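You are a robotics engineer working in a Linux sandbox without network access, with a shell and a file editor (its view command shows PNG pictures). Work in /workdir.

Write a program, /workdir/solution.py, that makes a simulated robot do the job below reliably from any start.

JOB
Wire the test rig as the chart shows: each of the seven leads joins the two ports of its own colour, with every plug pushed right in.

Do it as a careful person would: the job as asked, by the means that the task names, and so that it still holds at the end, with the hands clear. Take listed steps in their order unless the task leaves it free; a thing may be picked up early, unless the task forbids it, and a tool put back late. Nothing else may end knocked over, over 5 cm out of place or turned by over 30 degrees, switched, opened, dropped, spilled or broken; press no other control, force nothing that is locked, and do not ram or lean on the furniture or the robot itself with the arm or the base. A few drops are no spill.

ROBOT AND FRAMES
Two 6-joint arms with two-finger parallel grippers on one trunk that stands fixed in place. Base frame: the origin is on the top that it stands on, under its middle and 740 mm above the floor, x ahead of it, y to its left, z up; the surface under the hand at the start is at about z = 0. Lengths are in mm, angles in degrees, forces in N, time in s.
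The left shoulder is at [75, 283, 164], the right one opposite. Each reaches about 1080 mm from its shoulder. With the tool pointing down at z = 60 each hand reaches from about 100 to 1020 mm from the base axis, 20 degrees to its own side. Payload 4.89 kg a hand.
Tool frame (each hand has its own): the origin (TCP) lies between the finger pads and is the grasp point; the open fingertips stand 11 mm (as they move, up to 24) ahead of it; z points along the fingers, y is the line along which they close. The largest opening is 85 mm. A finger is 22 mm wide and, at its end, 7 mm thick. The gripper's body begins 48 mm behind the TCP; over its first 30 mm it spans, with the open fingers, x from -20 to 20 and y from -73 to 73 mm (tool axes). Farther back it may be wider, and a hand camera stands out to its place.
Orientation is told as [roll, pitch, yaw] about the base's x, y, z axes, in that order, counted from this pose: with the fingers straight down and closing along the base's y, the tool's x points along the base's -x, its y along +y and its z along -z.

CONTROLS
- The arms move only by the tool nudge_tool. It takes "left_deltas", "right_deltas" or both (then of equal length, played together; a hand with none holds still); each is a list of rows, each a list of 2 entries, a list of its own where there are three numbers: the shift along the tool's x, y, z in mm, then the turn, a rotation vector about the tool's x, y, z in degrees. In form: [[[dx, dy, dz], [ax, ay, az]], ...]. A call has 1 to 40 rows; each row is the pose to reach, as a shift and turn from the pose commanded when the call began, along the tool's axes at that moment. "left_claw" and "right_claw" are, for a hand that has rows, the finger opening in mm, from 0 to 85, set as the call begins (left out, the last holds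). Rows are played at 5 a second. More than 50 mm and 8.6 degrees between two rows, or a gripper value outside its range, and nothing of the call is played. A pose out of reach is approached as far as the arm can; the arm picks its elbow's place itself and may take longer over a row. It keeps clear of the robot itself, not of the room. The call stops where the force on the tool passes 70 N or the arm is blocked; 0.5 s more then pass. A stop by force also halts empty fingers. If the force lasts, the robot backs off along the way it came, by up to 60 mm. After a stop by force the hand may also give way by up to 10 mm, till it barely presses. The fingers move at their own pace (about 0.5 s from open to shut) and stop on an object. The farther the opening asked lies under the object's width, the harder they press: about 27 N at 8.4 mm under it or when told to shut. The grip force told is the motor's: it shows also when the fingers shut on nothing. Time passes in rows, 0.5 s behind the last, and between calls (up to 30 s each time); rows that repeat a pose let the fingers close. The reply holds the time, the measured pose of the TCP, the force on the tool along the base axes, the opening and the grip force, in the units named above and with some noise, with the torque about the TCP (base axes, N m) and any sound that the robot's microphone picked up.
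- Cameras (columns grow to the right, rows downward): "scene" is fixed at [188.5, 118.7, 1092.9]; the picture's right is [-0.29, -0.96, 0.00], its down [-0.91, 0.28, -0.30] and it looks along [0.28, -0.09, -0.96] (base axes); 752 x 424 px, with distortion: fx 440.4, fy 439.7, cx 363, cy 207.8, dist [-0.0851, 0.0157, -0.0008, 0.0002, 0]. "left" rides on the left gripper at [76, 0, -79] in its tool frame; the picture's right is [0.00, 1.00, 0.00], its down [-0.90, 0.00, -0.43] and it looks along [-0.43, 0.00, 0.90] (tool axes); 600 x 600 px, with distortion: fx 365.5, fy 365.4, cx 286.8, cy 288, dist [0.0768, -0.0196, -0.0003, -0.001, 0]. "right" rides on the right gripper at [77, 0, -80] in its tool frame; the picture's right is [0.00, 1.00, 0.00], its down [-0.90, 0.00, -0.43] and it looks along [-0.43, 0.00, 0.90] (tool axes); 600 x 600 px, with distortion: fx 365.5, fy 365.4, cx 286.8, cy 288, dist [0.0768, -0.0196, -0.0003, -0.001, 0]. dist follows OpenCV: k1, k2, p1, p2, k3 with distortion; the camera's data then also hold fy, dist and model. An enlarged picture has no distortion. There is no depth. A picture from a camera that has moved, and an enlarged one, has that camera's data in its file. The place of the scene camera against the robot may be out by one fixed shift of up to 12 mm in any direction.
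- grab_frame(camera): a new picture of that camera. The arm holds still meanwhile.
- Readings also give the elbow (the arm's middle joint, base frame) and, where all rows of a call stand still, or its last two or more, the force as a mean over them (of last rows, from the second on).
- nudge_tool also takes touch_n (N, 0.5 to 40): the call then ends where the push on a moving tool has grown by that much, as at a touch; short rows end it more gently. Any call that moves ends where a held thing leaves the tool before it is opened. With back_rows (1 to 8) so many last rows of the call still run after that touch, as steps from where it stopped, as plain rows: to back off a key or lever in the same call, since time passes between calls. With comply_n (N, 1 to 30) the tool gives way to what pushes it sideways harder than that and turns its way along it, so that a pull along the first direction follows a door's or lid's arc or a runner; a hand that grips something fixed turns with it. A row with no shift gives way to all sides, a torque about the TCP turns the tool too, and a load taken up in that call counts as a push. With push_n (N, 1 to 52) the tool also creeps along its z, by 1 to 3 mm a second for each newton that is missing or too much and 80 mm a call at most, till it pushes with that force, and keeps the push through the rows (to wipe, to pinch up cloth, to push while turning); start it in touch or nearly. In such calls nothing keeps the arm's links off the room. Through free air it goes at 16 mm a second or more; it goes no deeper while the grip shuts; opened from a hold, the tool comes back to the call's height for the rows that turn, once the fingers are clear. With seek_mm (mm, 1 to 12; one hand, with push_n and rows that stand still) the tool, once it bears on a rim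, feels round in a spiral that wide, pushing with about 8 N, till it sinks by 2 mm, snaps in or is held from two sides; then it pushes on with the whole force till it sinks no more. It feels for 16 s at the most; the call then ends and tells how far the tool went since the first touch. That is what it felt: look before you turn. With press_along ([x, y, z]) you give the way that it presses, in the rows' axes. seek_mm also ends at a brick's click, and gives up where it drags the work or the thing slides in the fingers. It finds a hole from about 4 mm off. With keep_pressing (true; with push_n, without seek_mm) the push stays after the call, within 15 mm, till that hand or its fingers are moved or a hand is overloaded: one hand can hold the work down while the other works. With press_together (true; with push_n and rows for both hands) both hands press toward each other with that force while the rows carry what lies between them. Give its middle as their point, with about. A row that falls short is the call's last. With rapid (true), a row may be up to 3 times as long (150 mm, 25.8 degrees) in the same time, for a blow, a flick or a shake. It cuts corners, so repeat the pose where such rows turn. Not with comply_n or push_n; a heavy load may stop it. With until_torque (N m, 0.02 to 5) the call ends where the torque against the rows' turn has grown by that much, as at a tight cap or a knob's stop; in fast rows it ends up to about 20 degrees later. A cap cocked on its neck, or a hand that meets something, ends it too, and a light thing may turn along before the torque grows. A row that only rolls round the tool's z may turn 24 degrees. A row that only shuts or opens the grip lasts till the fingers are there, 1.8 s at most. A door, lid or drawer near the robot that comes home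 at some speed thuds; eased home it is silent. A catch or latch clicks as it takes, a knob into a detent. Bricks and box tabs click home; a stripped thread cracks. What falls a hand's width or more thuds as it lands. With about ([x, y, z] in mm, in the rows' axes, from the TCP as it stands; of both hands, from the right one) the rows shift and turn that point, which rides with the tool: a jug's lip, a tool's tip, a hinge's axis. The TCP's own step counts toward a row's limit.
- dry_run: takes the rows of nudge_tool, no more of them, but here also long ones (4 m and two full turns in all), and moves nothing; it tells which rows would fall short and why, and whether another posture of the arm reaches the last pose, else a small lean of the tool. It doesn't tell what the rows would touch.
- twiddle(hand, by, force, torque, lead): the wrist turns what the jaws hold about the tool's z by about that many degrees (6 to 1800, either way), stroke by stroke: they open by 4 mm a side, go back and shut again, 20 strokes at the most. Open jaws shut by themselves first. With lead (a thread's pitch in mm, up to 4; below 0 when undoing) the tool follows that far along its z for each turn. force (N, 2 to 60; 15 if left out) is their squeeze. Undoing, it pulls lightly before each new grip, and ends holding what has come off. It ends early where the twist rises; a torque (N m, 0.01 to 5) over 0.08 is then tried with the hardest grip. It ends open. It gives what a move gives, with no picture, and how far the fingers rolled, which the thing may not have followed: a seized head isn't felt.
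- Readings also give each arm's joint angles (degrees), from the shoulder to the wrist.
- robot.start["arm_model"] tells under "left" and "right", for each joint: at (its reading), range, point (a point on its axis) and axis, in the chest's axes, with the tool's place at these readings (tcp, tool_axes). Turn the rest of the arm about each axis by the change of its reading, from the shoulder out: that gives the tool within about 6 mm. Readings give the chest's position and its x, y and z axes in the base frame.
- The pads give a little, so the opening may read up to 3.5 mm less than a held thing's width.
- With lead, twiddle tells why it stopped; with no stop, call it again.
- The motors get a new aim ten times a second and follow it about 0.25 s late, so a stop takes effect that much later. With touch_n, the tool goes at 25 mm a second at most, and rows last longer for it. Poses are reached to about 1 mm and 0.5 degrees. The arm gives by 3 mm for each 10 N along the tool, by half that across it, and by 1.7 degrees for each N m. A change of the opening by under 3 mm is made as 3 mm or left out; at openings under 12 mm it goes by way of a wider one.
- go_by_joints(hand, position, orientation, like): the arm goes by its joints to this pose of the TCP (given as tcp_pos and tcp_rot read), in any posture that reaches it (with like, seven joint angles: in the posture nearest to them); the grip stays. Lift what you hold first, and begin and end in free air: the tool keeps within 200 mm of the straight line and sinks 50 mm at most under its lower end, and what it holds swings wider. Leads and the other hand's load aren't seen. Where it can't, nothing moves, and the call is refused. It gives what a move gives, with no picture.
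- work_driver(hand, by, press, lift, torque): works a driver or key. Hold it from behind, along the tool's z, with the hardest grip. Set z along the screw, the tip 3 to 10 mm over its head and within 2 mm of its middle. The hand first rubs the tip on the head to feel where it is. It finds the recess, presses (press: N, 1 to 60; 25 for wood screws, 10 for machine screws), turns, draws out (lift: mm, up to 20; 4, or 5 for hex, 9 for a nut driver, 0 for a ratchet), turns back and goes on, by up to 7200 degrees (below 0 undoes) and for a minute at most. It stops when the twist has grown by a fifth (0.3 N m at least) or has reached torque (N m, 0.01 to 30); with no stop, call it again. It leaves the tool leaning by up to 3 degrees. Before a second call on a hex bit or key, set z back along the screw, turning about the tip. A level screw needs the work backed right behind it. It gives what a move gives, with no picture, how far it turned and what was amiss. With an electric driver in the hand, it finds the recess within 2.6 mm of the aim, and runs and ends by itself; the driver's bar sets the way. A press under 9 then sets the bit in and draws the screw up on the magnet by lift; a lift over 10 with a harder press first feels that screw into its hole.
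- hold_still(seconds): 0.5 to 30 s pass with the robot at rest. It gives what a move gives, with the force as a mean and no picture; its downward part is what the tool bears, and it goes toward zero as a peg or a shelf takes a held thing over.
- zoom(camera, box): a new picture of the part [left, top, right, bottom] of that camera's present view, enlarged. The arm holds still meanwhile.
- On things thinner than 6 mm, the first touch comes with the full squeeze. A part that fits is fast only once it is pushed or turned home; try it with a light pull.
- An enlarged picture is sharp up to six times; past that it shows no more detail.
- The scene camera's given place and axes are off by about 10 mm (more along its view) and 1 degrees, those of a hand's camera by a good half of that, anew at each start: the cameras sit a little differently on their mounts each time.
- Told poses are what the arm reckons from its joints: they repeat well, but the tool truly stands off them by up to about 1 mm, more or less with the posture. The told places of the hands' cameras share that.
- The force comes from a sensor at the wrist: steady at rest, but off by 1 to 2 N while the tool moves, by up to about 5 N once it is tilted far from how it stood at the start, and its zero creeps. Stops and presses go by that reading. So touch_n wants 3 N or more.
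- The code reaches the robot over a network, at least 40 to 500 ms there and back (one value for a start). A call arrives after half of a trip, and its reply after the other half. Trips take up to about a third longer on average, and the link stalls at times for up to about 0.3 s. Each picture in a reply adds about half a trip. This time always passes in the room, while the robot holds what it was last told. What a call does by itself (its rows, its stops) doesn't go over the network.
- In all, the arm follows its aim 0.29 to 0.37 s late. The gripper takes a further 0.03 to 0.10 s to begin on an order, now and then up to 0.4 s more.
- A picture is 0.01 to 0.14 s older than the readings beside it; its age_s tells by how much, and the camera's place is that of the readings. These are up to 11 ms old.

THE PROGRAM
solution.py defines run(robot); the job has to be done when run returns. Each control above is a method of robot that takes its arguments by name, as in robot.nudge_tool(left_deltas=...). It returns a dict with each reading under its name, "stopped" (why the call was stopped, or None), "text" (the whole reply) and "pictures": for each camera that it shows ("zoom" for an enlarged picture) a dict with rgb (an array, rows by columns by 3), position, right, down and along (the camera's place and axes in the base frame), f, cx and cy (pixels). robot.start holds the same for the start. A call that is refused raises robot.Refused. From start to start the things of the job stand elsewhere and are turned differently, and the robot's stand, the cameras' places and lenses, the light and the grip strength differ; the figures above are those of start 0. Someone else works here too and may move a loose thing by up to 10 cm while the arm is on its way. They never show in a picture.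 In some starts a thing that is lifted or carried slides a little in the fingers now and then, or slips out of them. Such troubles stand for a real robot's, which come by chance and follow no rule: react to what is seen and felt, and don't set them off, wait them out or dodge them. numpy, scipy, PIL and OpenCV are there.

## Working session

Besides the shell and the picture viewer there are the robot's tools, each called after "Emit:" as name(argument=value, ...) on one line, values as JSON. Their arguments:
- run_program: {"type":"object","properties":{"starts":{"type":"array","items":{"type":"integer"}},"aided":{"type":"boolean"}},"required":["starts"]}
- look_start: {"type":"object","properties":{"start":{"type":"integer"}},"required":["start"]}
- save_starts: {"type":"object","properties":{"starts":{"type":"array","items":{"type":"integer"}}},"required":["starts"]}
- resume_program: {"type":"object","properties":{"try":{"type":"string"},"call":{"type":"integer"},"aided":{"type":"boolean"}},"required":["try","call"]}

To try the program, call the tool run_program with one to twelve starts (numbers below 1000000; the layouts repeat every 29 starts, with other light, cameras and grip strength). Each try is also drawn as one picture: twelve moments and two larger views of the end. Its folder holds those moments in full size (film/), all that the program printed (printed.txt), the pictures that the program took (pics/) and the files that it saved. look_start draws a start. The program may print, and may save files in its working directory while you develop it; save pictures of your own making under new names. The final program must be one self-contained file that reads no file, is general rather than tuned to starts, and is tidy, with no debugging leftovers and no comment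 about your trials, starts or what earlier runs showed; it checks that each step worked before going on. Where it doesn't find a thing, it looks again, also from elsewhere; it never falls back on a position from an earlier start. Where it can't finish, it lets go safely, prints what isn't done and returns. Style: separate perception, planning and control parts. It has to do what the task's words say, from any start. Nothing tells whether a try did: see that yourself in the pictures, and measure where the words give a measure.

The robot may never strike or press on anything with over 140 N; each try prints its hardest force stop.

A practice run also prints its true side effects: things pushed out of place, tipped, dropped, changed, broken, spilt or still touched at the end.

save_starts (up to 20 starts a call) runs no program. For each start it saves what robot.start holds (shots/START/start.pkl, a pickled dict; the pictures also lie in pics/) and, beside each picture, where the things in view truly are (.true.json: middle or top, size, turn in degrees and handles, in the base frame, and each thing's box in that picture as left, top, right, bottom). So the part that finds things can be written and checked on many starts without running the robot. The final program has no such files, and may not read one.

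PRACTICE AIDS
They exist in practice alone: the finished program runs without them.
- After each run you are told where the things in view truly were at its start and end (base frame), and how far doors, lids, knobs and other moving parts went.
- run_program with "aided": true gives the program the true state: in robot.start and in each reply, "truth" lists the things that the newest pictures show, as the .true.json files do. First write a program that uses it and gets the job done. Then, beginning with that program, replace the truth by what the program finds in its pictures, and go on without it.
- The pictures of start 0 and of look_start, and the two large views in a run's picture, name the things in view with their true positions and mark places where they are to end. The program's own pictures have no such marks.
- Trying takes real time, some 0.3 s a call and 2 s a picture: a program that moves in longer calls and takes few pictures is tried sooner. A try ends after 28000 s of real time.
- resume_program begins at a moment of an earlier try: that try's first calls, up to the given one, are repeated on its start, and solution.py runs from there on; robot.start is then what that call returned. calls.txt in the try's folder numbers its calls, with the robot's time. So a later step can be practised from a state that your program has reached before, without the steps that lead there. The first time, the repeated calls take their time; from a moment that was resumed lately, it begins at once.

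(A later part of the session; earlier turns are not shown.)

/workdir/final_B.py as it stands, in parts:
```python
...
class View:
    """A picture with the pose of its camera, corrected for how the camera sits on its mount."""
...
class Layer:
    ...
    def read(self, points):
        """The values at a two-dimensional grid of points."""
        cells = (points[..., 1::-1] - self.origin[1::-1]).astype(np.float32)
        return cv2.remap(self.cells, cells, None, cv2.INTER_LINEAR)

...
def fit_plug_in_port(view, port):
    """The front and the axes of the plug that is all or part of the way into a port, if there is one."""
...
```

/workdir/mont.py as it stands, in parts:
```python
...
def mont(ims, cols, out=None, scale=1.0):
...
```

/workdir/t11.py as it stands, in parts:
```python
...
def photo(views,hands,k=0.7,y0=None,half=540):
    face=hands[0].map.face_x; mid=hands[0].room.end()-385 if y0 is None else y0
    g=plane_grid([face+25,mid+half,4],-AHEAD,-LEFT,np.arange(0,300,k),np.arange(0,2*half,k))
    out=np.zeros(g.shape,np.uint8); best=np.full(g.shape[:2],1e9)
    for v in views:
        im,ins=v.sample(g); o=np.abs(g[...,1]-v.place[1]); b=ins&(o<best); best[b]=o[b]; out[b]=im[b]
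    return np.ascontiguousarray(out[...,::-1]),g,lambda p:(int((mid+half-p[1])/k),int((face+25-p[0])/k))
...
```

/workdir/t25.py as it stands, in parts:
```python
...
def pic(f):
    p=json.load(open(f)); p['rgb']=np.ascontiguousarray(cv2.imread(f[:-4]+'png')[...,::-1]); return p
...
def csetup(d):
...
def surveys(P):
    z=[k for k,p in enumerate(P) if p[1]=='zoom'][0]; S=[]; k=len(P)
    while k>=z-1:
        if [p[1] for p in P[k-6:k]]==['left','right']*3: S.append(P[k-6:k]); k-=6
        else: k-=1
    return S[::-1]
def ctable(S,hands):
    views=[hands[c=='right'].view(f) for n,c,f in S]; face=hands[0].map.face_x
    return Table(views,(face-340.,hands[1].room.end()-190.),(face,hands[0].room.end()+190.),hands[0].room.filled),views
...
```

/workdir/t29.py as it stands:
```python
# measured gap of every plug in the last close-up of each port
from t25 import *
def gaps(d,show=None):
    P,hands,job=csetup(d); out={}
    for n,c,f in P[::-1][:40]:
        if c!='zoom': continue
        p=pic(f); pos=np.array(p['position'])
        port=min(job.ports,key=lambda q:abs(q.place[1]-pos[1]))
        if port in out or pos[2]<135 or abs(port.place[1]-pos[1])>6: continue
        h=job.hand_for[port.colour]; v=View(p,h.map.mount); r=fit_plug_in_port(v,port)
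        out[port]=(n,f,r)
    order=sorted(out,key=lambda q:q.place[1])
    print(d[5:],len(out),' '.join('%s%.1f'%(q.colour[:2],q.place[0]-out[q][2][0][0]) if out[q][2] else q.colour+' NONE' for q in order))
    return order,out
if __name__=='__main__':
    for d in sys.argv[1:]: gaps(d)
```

View /workdir/v/b.png

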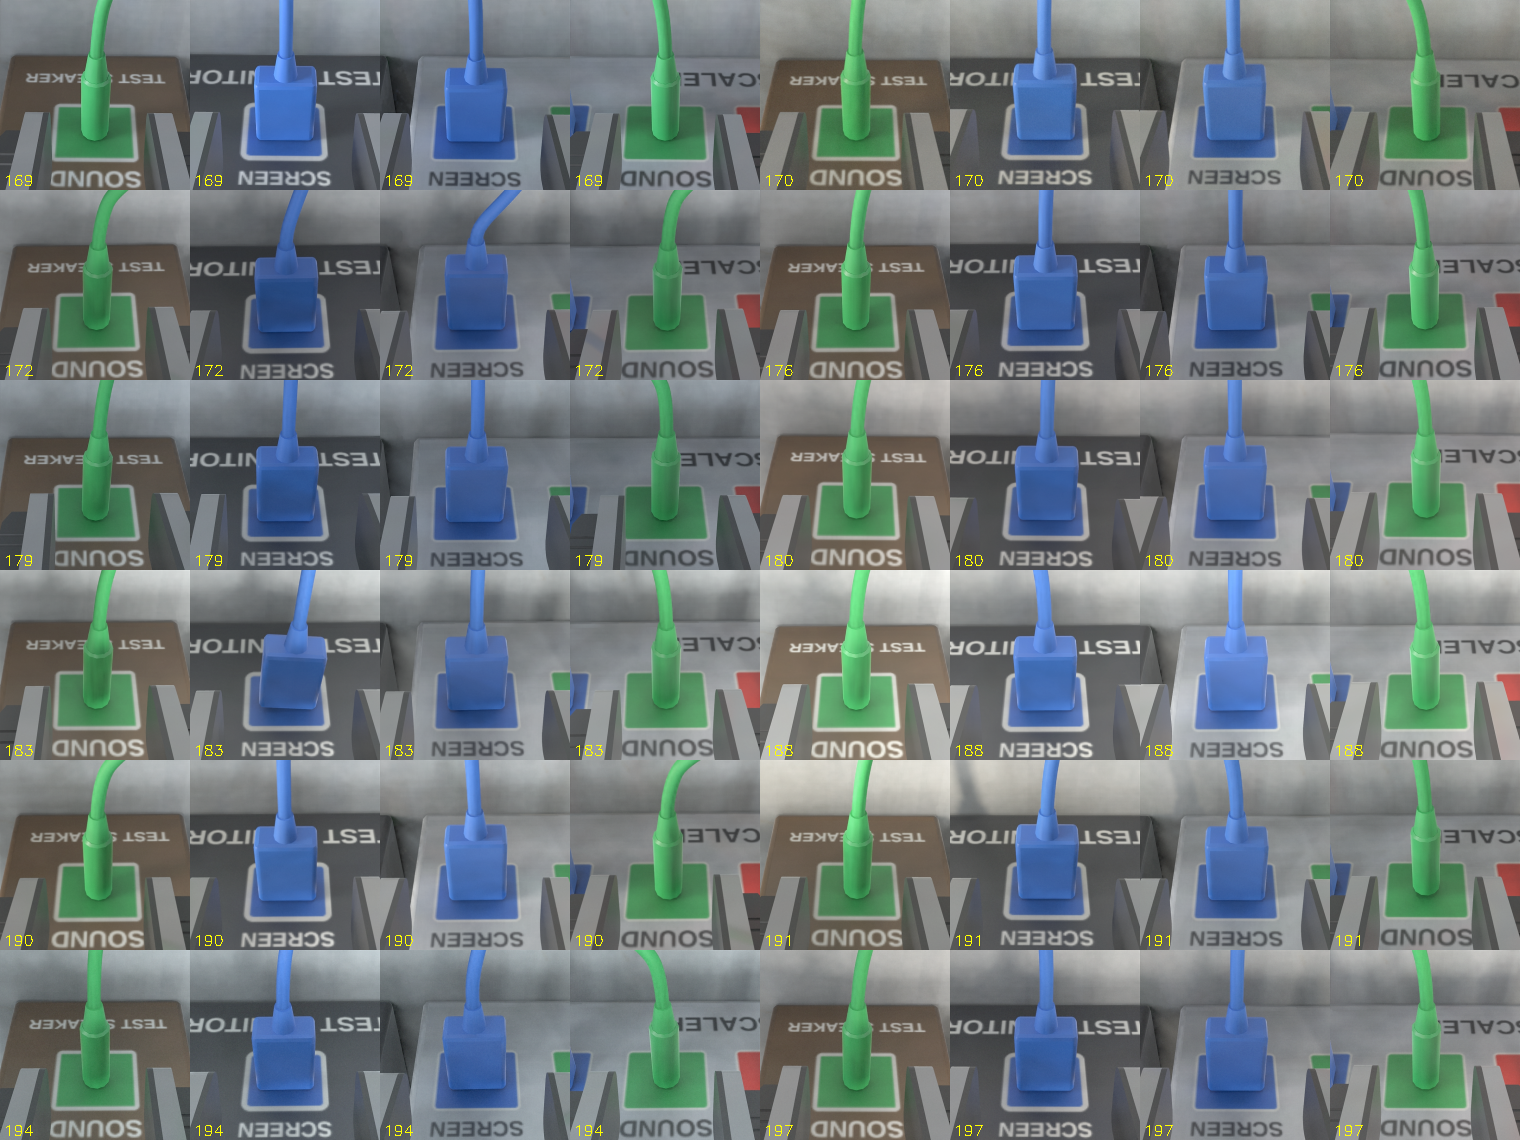

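```bash
cd /workdir && python3 - <<'EOF'
from t29 import *
ims=[]
for d,i in (('runs/041_start183',1),('runs/041_start170',10),('runs/041_start169',10)):
    order,out=gaps(d); n,f,r=out[order[i]]
    a=r[1]; print(n,r[0]-order[i].place,'pitch',np.degrees(np.arcsin(a[2,0])),'yaw',np.degrees(np.arctan2(a[1,0],a[0,0])))
    ims.append(cv2.resize(cv2.imread(f[:-4]+'png'),(500,500)))
for d,y in (('runs/041_start183',-230),('runs/041_start170',170)):
    P,hands,job=csetup(d); S=surveys(P); job.filled.update(job.ports)
    T,views=ctable(S[-1],hands); im,g,Q=photo(views,hands,0.6,y,150); ims.append(cv2.resize(im,(500,500)))
import os
fs=sorted(os.listdir('runs/041_start183/film')); print(fs)
mont(ims,3,'v/a.png')
EOF
tail -42 runs/041_start183/calls.txt | cut -c1-150 | head -12
```

```text
041_start183 14 gr-0.1 bl0.6 bl-0.4 gr-0.6 re-0.0 wh0.6 ye-0.6 re-0.1 wh-0.3 ye-0.4 pu-0.2 bl-0.0 bl-0.6 pu-0.4
719 [-0.6  0.2 -0.3] pitch -1.4295161419698061 yaw -4.811891418492808
041_start170 14 gr-0.1 bl0.3 bl-0.3 gr-0.5 re-0.5 wh-0.2 ye-0.6 re-0.3 wh0.1 ye-0.3 pu-0.9 bl-0.0 bl-0.2 pu-0.1
665 [ 0.9  0.  -0.9] pitch -3.4512801739992947 yaw -1.3159474997066596
041_start169 14 gr-0.4 bl-0.2 bl-0.7 gr-0.4 re-0.4 wh-0.1 ye-0.2 re-0.0 wh-0.2 ye0.0 pu-0.3 bl-0.2 bl-0.4 pu-0.3
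651 [ 0.3 -0.2 -0.2] pitch -1.1478746859351252 yaw -0.1269310826777915
['00_0s.png', '01_47s.png', '02_99s.png', '03_151s.png', '04_257s.png', '05_377s.png', '06_629s.png', '07_875s.png', '08_1112s.png', '09_1299s.png', '10_1599s.png', '11_1847s.png']
646 1663.9 s nudge_tool
647 1664.0 s zoom
648 1665.9 s nudge_tool
649 1666.9 s nudge_tool
650 1668.0 s nudge_tool
651 1670.8 s nudge_tool
652 1672.5 s nudge_tool
653 1673.7 s nudge_tool
654 1675.0 s nudge_tool
655 1677.9 s nudge_tool
656 1686.8 s nudge_tool
657 1687.0 s zoom
```

View /workdir/v/a.png

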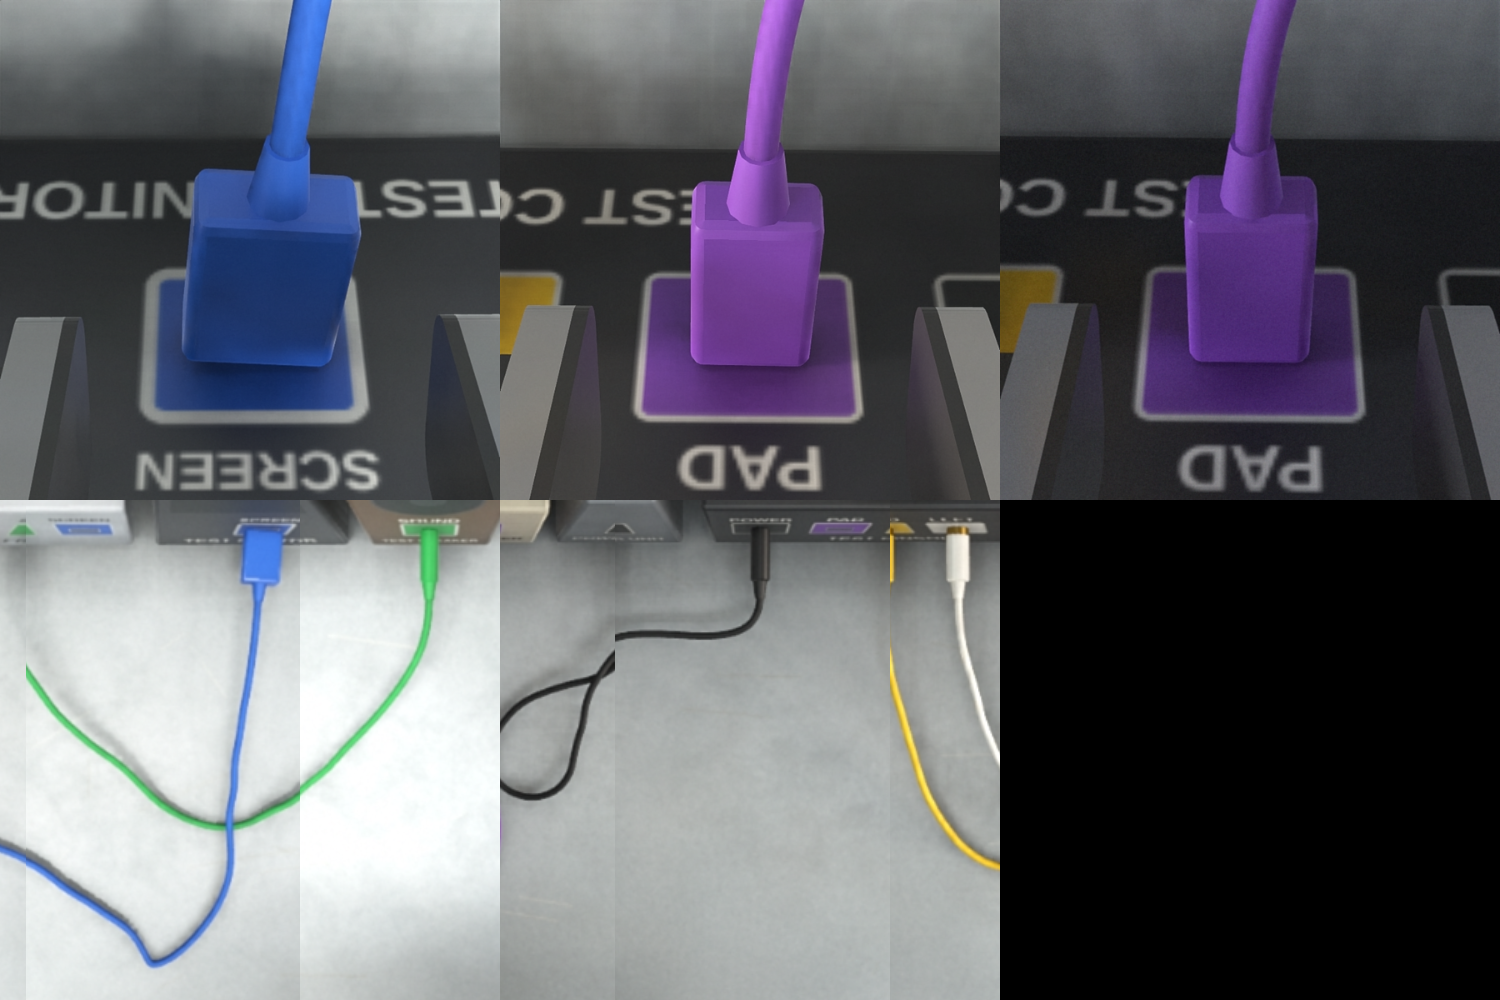

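```bash
cd /workdir && python3 - <<'EOF'
from t25 import *
for d,y in (('runs/041_start183',-231),('runs/041_start170',122)):
    P,hands,job=csetup(d)
    print(d,[(n,np.round(json.load(open(f))['position']).astype(int).tolist()) for n,c,f in P if c=='zoom' and abs(json.load(open(f))['position'][1]-y)<8 and json.load(open(f))['position'][2]>110])
import re
rows=[]
for f in sorted(glob.glob('runs/0[23]*/notes.txt')):
    run=f.split('/')[1]
    if not (26<=int(run[:3])<=30 or run[:3]=='033'): continue
    for l in open(f):
        m=re.search(r'port (\w+) (-?\d+) \[(.*?)\] \[(.*?)\]',l)
        if m: rows.append((run,m.group(1),m.group(2),*map(float,m.group(3).split()),*map(float,m.group(4).split())))
a=np.array([r[3:] for r in rows]); print(len(a),'|yaw| pct',np.percentile(abs(a[:,4]),[50,90,99,100]))
for r in rows:
    if abs(r[7])>2.8: print(r)
EOF
grep -c NOSNAP runs/0{26,27,28,30,33}_*/notes.txt | grep -v ":0"
```

```text
runs/041_start183 [(534, [313, -230, 117]), (719, [334, -232, 142])]
runs/041_start170 [(611, [382, 120, 126]), (627, [383, 124, 141]), (637, [382, 124, 142]), (665, [383, 124, 142])]
735 |yaw| pct [0.4 1.3 3.2 4. ]
('026_start34', 'red', '-152', -0.6, 0.0, 0.5, 1.0, -3.3)
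('026_start46', 'white', '90', -0.8, -0.1, 0.3, 0.2, 3.0)
('027_start14', 'purple', '173', -0.4, 0.4, -0.2, -0.5, -3.9)
('027_start8', 'purple', '335', -0.2, -0.2, -0.3, -1.1, 3.4)
('028_start20', 'purple', '222', 0.2, 0.2, -0.4, -1.5, -3.4)
('028_start22', 'purple', '122', 0.2, 0.0, -0.5, -2.7, -3.1)
('030_start38', 'white', '-13', 0.1, -0.1, 0.3, 0.3, 3.0)
('030_start38', 'white', '139', -0.0, -0.0, 0.7, 1.1, 2.9)
('030_start43', 'purple', '386', -0.2, -0.3, -0.0, -0.1, 4.0)
('030_start63', 'red', '-153', -0.6, 0.1, 0.3, 0.9, -3.4)
('030_start63', 'red', '-1', -0.0, 0.2, 0.2, -0.1, -3.2)
('030_start63', 'purple', '335', 0.0, -0.2, -0.4, -1.6, 4.0)
('030_start75', 'white', '89', -0.8, -0.2, 0.3, 0.4, 3.1)
runs/026_start1/notes.txt:2
runs/026_start34/notes.txt:2
runs/026_start46/notes.txt:1
runs/027_start14/notes.txt:1
runs/027_start56/notes.txt:2
runs/027_start9/notes.txt:1
runs/028_start21/notes.txt:1
runs/028_start22/notes.txt:1
runs/028_start25/notes.txt:1
runs/030_start29/notes.txt:1
```

```bash
cd /workdir && python3 - <<'EOF'
from t25 import *
d='runs/041_start170'
P,hands,job=csetup(d); port=[p for p in job.ports if abs(p.place[1]-122)<5][0]; ims=[]
for n,c,f in P:
    if n in (611,627,637,665) and c=='zoom':
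        ims.append(cv2.resize(cv2.imread(f[:-4]+'png'),(400,400)))
        if n>611:
            r=fit_plug_in_port(View(pic(f),hands[0].map.mount),port); a=r[1]
            print(n,(r[0]-port.place).round(2),np.degrees(np.arcsin(a[2,0])).round(1),np.degrees(np.arctan2(a[1,0],a[0,0])).round(1))
mont(ims,4,'v/a.png')
L=open(d+'/calls.txt').read().split('\n'); t=0; o=[]
for l in L[-66:-24]:
    w=l.split(); o.append('%s %s +%.1f'%(w[0],w[3][:5],float(w[1])-t)); t=float(w[1])
print('; '.join(o))
EOF
grep -h -A4 NOSNAP runs/0{26,27,28,30,33}_*/notes.txt | grep -v -e STEP -e find -e grip -e "  fit" -e again | cut -c1-110
```

```text
627 [-2.8 -0.3  0.4] 5.8 1.6
637 [ 0.9  0.  -0.8] -3.4 -1.3
665 [ 0.9  0.  -0.9] -3.5 -1.3
548 nudge +1457.0; 549 zoom +0.4; 550 nudge +5.1; 551 nudge +10.0; 552 nudge +2.3; 553 zoom +0.3; 554 nudge +1.8; 555 nudge +1.1; 556 nudge +1.2; 557 nudge +1.1; 558 nudge +2.7; 559 nudge +17.2; 560 nudge +1.3; 561 nudge +1.8; 562 nudge +1.4; 563 nudge +1.4; 564 nudge +1.3; 565 nudge +1.4; 566 nudge +1.3; 567 nudge +3.1; 568 nudge +1.9; 569 zoom +0.3; 570 nudge +3.1; 571 nudge +1.9; 572 nudge +1.6; 573 nudge +1.3; 574 nudge +2.0; 575 nudge +1.4; 576 nudge +1.3; 577 nudge +3.2; 578 nudge +1.9; 579 zoom +0.3; 580 nudge +12.5; 581 nudge +6.4; 582 zoom +0.3; 583 nudge +6.0; 584 zoom +0.3; 585 nudge +6.1; 586 zoom +0.2; 587 nudge +3.8; 588 zoom +0.3; 589 nudge +3.5
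 460   push [23, 24, 24, 24] over 3.3 [] NOSNAP
 462   port green -43 [-4.4 -0.2 -0.1] [0.7 0.2] q0.57
 470   push [1, 21] over 0.8 ['snap'] 
 472   port green -43 [0.2 0.2 0.1] [-0.6 -0. ] q0.56
--
 533   push [15, 23, 24, 26] over 3.7 [] NOSNAP
 535   port white 191 [0.2 0.  0.4] [ 0.6 -0.1] q0.62
 537   port yellow 231 [-1.1  0.   0.5] [1.2 1.2] q0.69
 539   port purple 273 [-0.1 -0.1 -0.5] [-2.1 -1.7] q0.60
 541   port black 315 [ 0.1 -0.2 -0.1] [-0.9 -0. ] q0.52
--
 598   push [15, 21, 27, 30, 31] over 4.3 [] NOSNAP
 600   port white 40 [-0.1  0.1  0.5] [0.9 0.5] q0.64
 602   port yellow 80 [-0.6  0.2  0.5] [1.1 0.7] q0.68
 604   port purple 122 [-0.8  0.4 -0.3] [-0.7 -1.1] q0.60
 606   port black 164 [-2.2 -0.5  0. ] [0.  1.8] q0.57
 617   push [12, 24, 30, 32, 33] over 3.0 [] NOSNAP
 619   port black 164 [-0.2 -0.2  0.2] [-0.1  0.4] q0.51
 621   port black 249 [ 0.3  0.  -0. ] [-0.1  0.7] q0.57
 623   port purple 336 [-0.2  0.  -0.2] [-1.4  0.3] q0.55
--
 256   push [20, 24, 28, 29, 28] over 4.3 [] NOSNAP
 258   port red 50 [-3.1 -0.3  0.5] [2.7 0.4] q0.68
 266   push [17, 19] over -0.2 ['snap'] 
 268   port red 50 [ 0.6 -0.2  0.2] [-0.2 -0.2] q0.67
--
 332   push [18, 23, 26, 28, 25] over 5.4 [] NOSNAP
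 334   port red 49 [-3.1  0.1  0.7] [2.4 1. ] q0.64
 341   push [16] over -1.1 ['snap'] 
 343   port red 49 [-0.  -0.1  0.3] [ 0.5 -1.4] q0.63
--
 157   push [23, 24, 26, 24] over 4.2 [] NOSNAP
 159   port green -439 [-1.8 -0.   0.2] [-0.  -0.8] q0.61
 167   push [19, 21] over 0.3 ['snap'] 
 169   port green -439 [ 0.  -0.4  0.2] [-0.4  0.2] q0.62
--
 770   push [17, 20, 17] over 2.5 [] NOSNAP
 772   port red -153 [-1.5 -0.4  0. ] [ 0.8 -0.1] q0.66
 780   push [17, 18] over 1.2 ['snap'] 
 782   port red -153 [ 0.9 -0.3  0.1] [-0.2 -0. ] q0.65
 784   port green -439 [ 0.1 -0.2  0.1] [-0.6 -1. ] q0.62
--
 220   push [22, 26, 26, 30, 32, 31] over 5.2 [] NOSNAP
 222   port black 265 [-5.  -0.   0.1] [ 2.3 -1.5] q0.61
 229   push [18] over -0.4 ['snap'] 
 231   port black 265 [-1.  -0.4  0.2] [0.2 0.9] q0.56
--
 167   push [20, 23, 24, 19] over 4.1 [] NOSNAP
 169   port green -338 [-2.4  0.   0.2] [-0.2  0.3] q0.61
 176   push [16] over -1.3 ['snap'] 
 178   port green -338 [-1.2  0.1  0. ] [-0.6 -0.2] q0.61
--
 460   push [18, 23, 25, 25, 25] over 5.0 [] NOSNAP
 462   port red 0 [-4.7  0.1  0.3] [ 2.6 -0. ] q0.68
 469   push [13] over -1.0 ['snap'] 
 471   port red 0 [-0.8  0.4  0.4] [0.3 0.4] q0.67
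--
 299   push [20, 25, 26, 28, 28] over 4.1 [] NOSNAP
 301   port red -152 [-3.3 -0.3 -0.4] [ 3.8 -0.5] q0.64
 309   push [21, 18] over 0.9 ['snap'] 
 311   port red -152 [ 0.5 -0.1  0.1] [-0.2  0.1] q0.65
--
 617   push [17, 20, 30, 34, 34] over 2.9 [] NOSNAP
 619   port black 214 [-0.4 -0.3 -0. ] [-1.  -0.3] q0.55
 621   port black 298 [ 0.5  0.3 -0.9] [1.4 0.8] q0.60
 623   port purple 385 [-0.  -0.3 -0.3] [-1.5  1.9] q0.56
```

View /workdir/v/a.png

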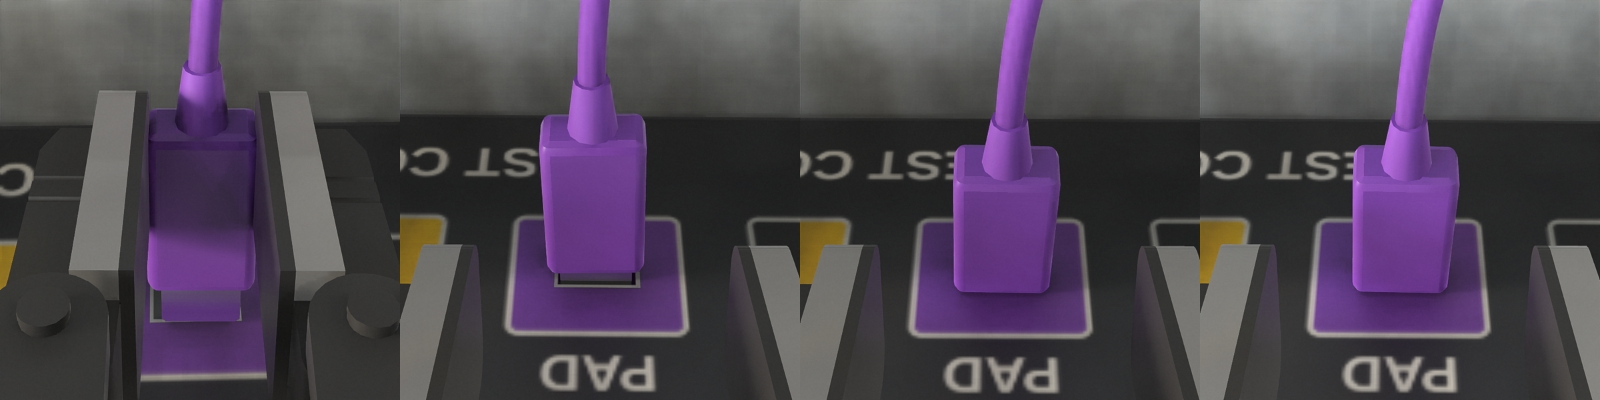

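```bash
cd /workdir && for r in 026_start1:191 026_start34:40 026_start34:164 030_start29:214; do f=runs/${r%:*}/notes.txt; y=${r#*:}; echo "== $r"; awk -v y="$y" '/STEP/{m=($0 ~ "-> " y " ")} m&&/push/{print; m=0} $2=="port"&&$4==y{print}' $f | cut -c1-90; done
```

```text
== 026_start1:191
 335   push [11] over 0.0 ['snap'] 
 523   port white 191 [-1.8 -0.1  0.4] [1.4 0.6] q0.64
 535   port white 191 [0.2 0.  0.4] [ 0.6 -0.1] q0.62
== 026_start34:40
 154   push [15] over -0.7 ['snap'] 
 587   port white 40 [-2.1  0.   0.7] [ 2.2 -1.9] q0.65
 600   port white 40 [-0.1  0.1  0.5] [0.9 0.5] q0.64
== 026_start34:164
 482   push [] over -2.0 ['snap'] 
 606   port black 164 [-2.2 -0.5  0. ] [0.  1.8] q0.57
 619   port black 164 [-0.2 -0.2  0.2] [-0.1  0.4] q0.51
== 030_start29:214
 188   push [18] over -2.3 ['snap'] 
 606   port black 214 [-2.  -0.4 -0.2] [-1.  -0.3] q0.57
 619   port black 214 [-0.4 -0.3 -0. ] [-1.  -0.3] q0.55
```

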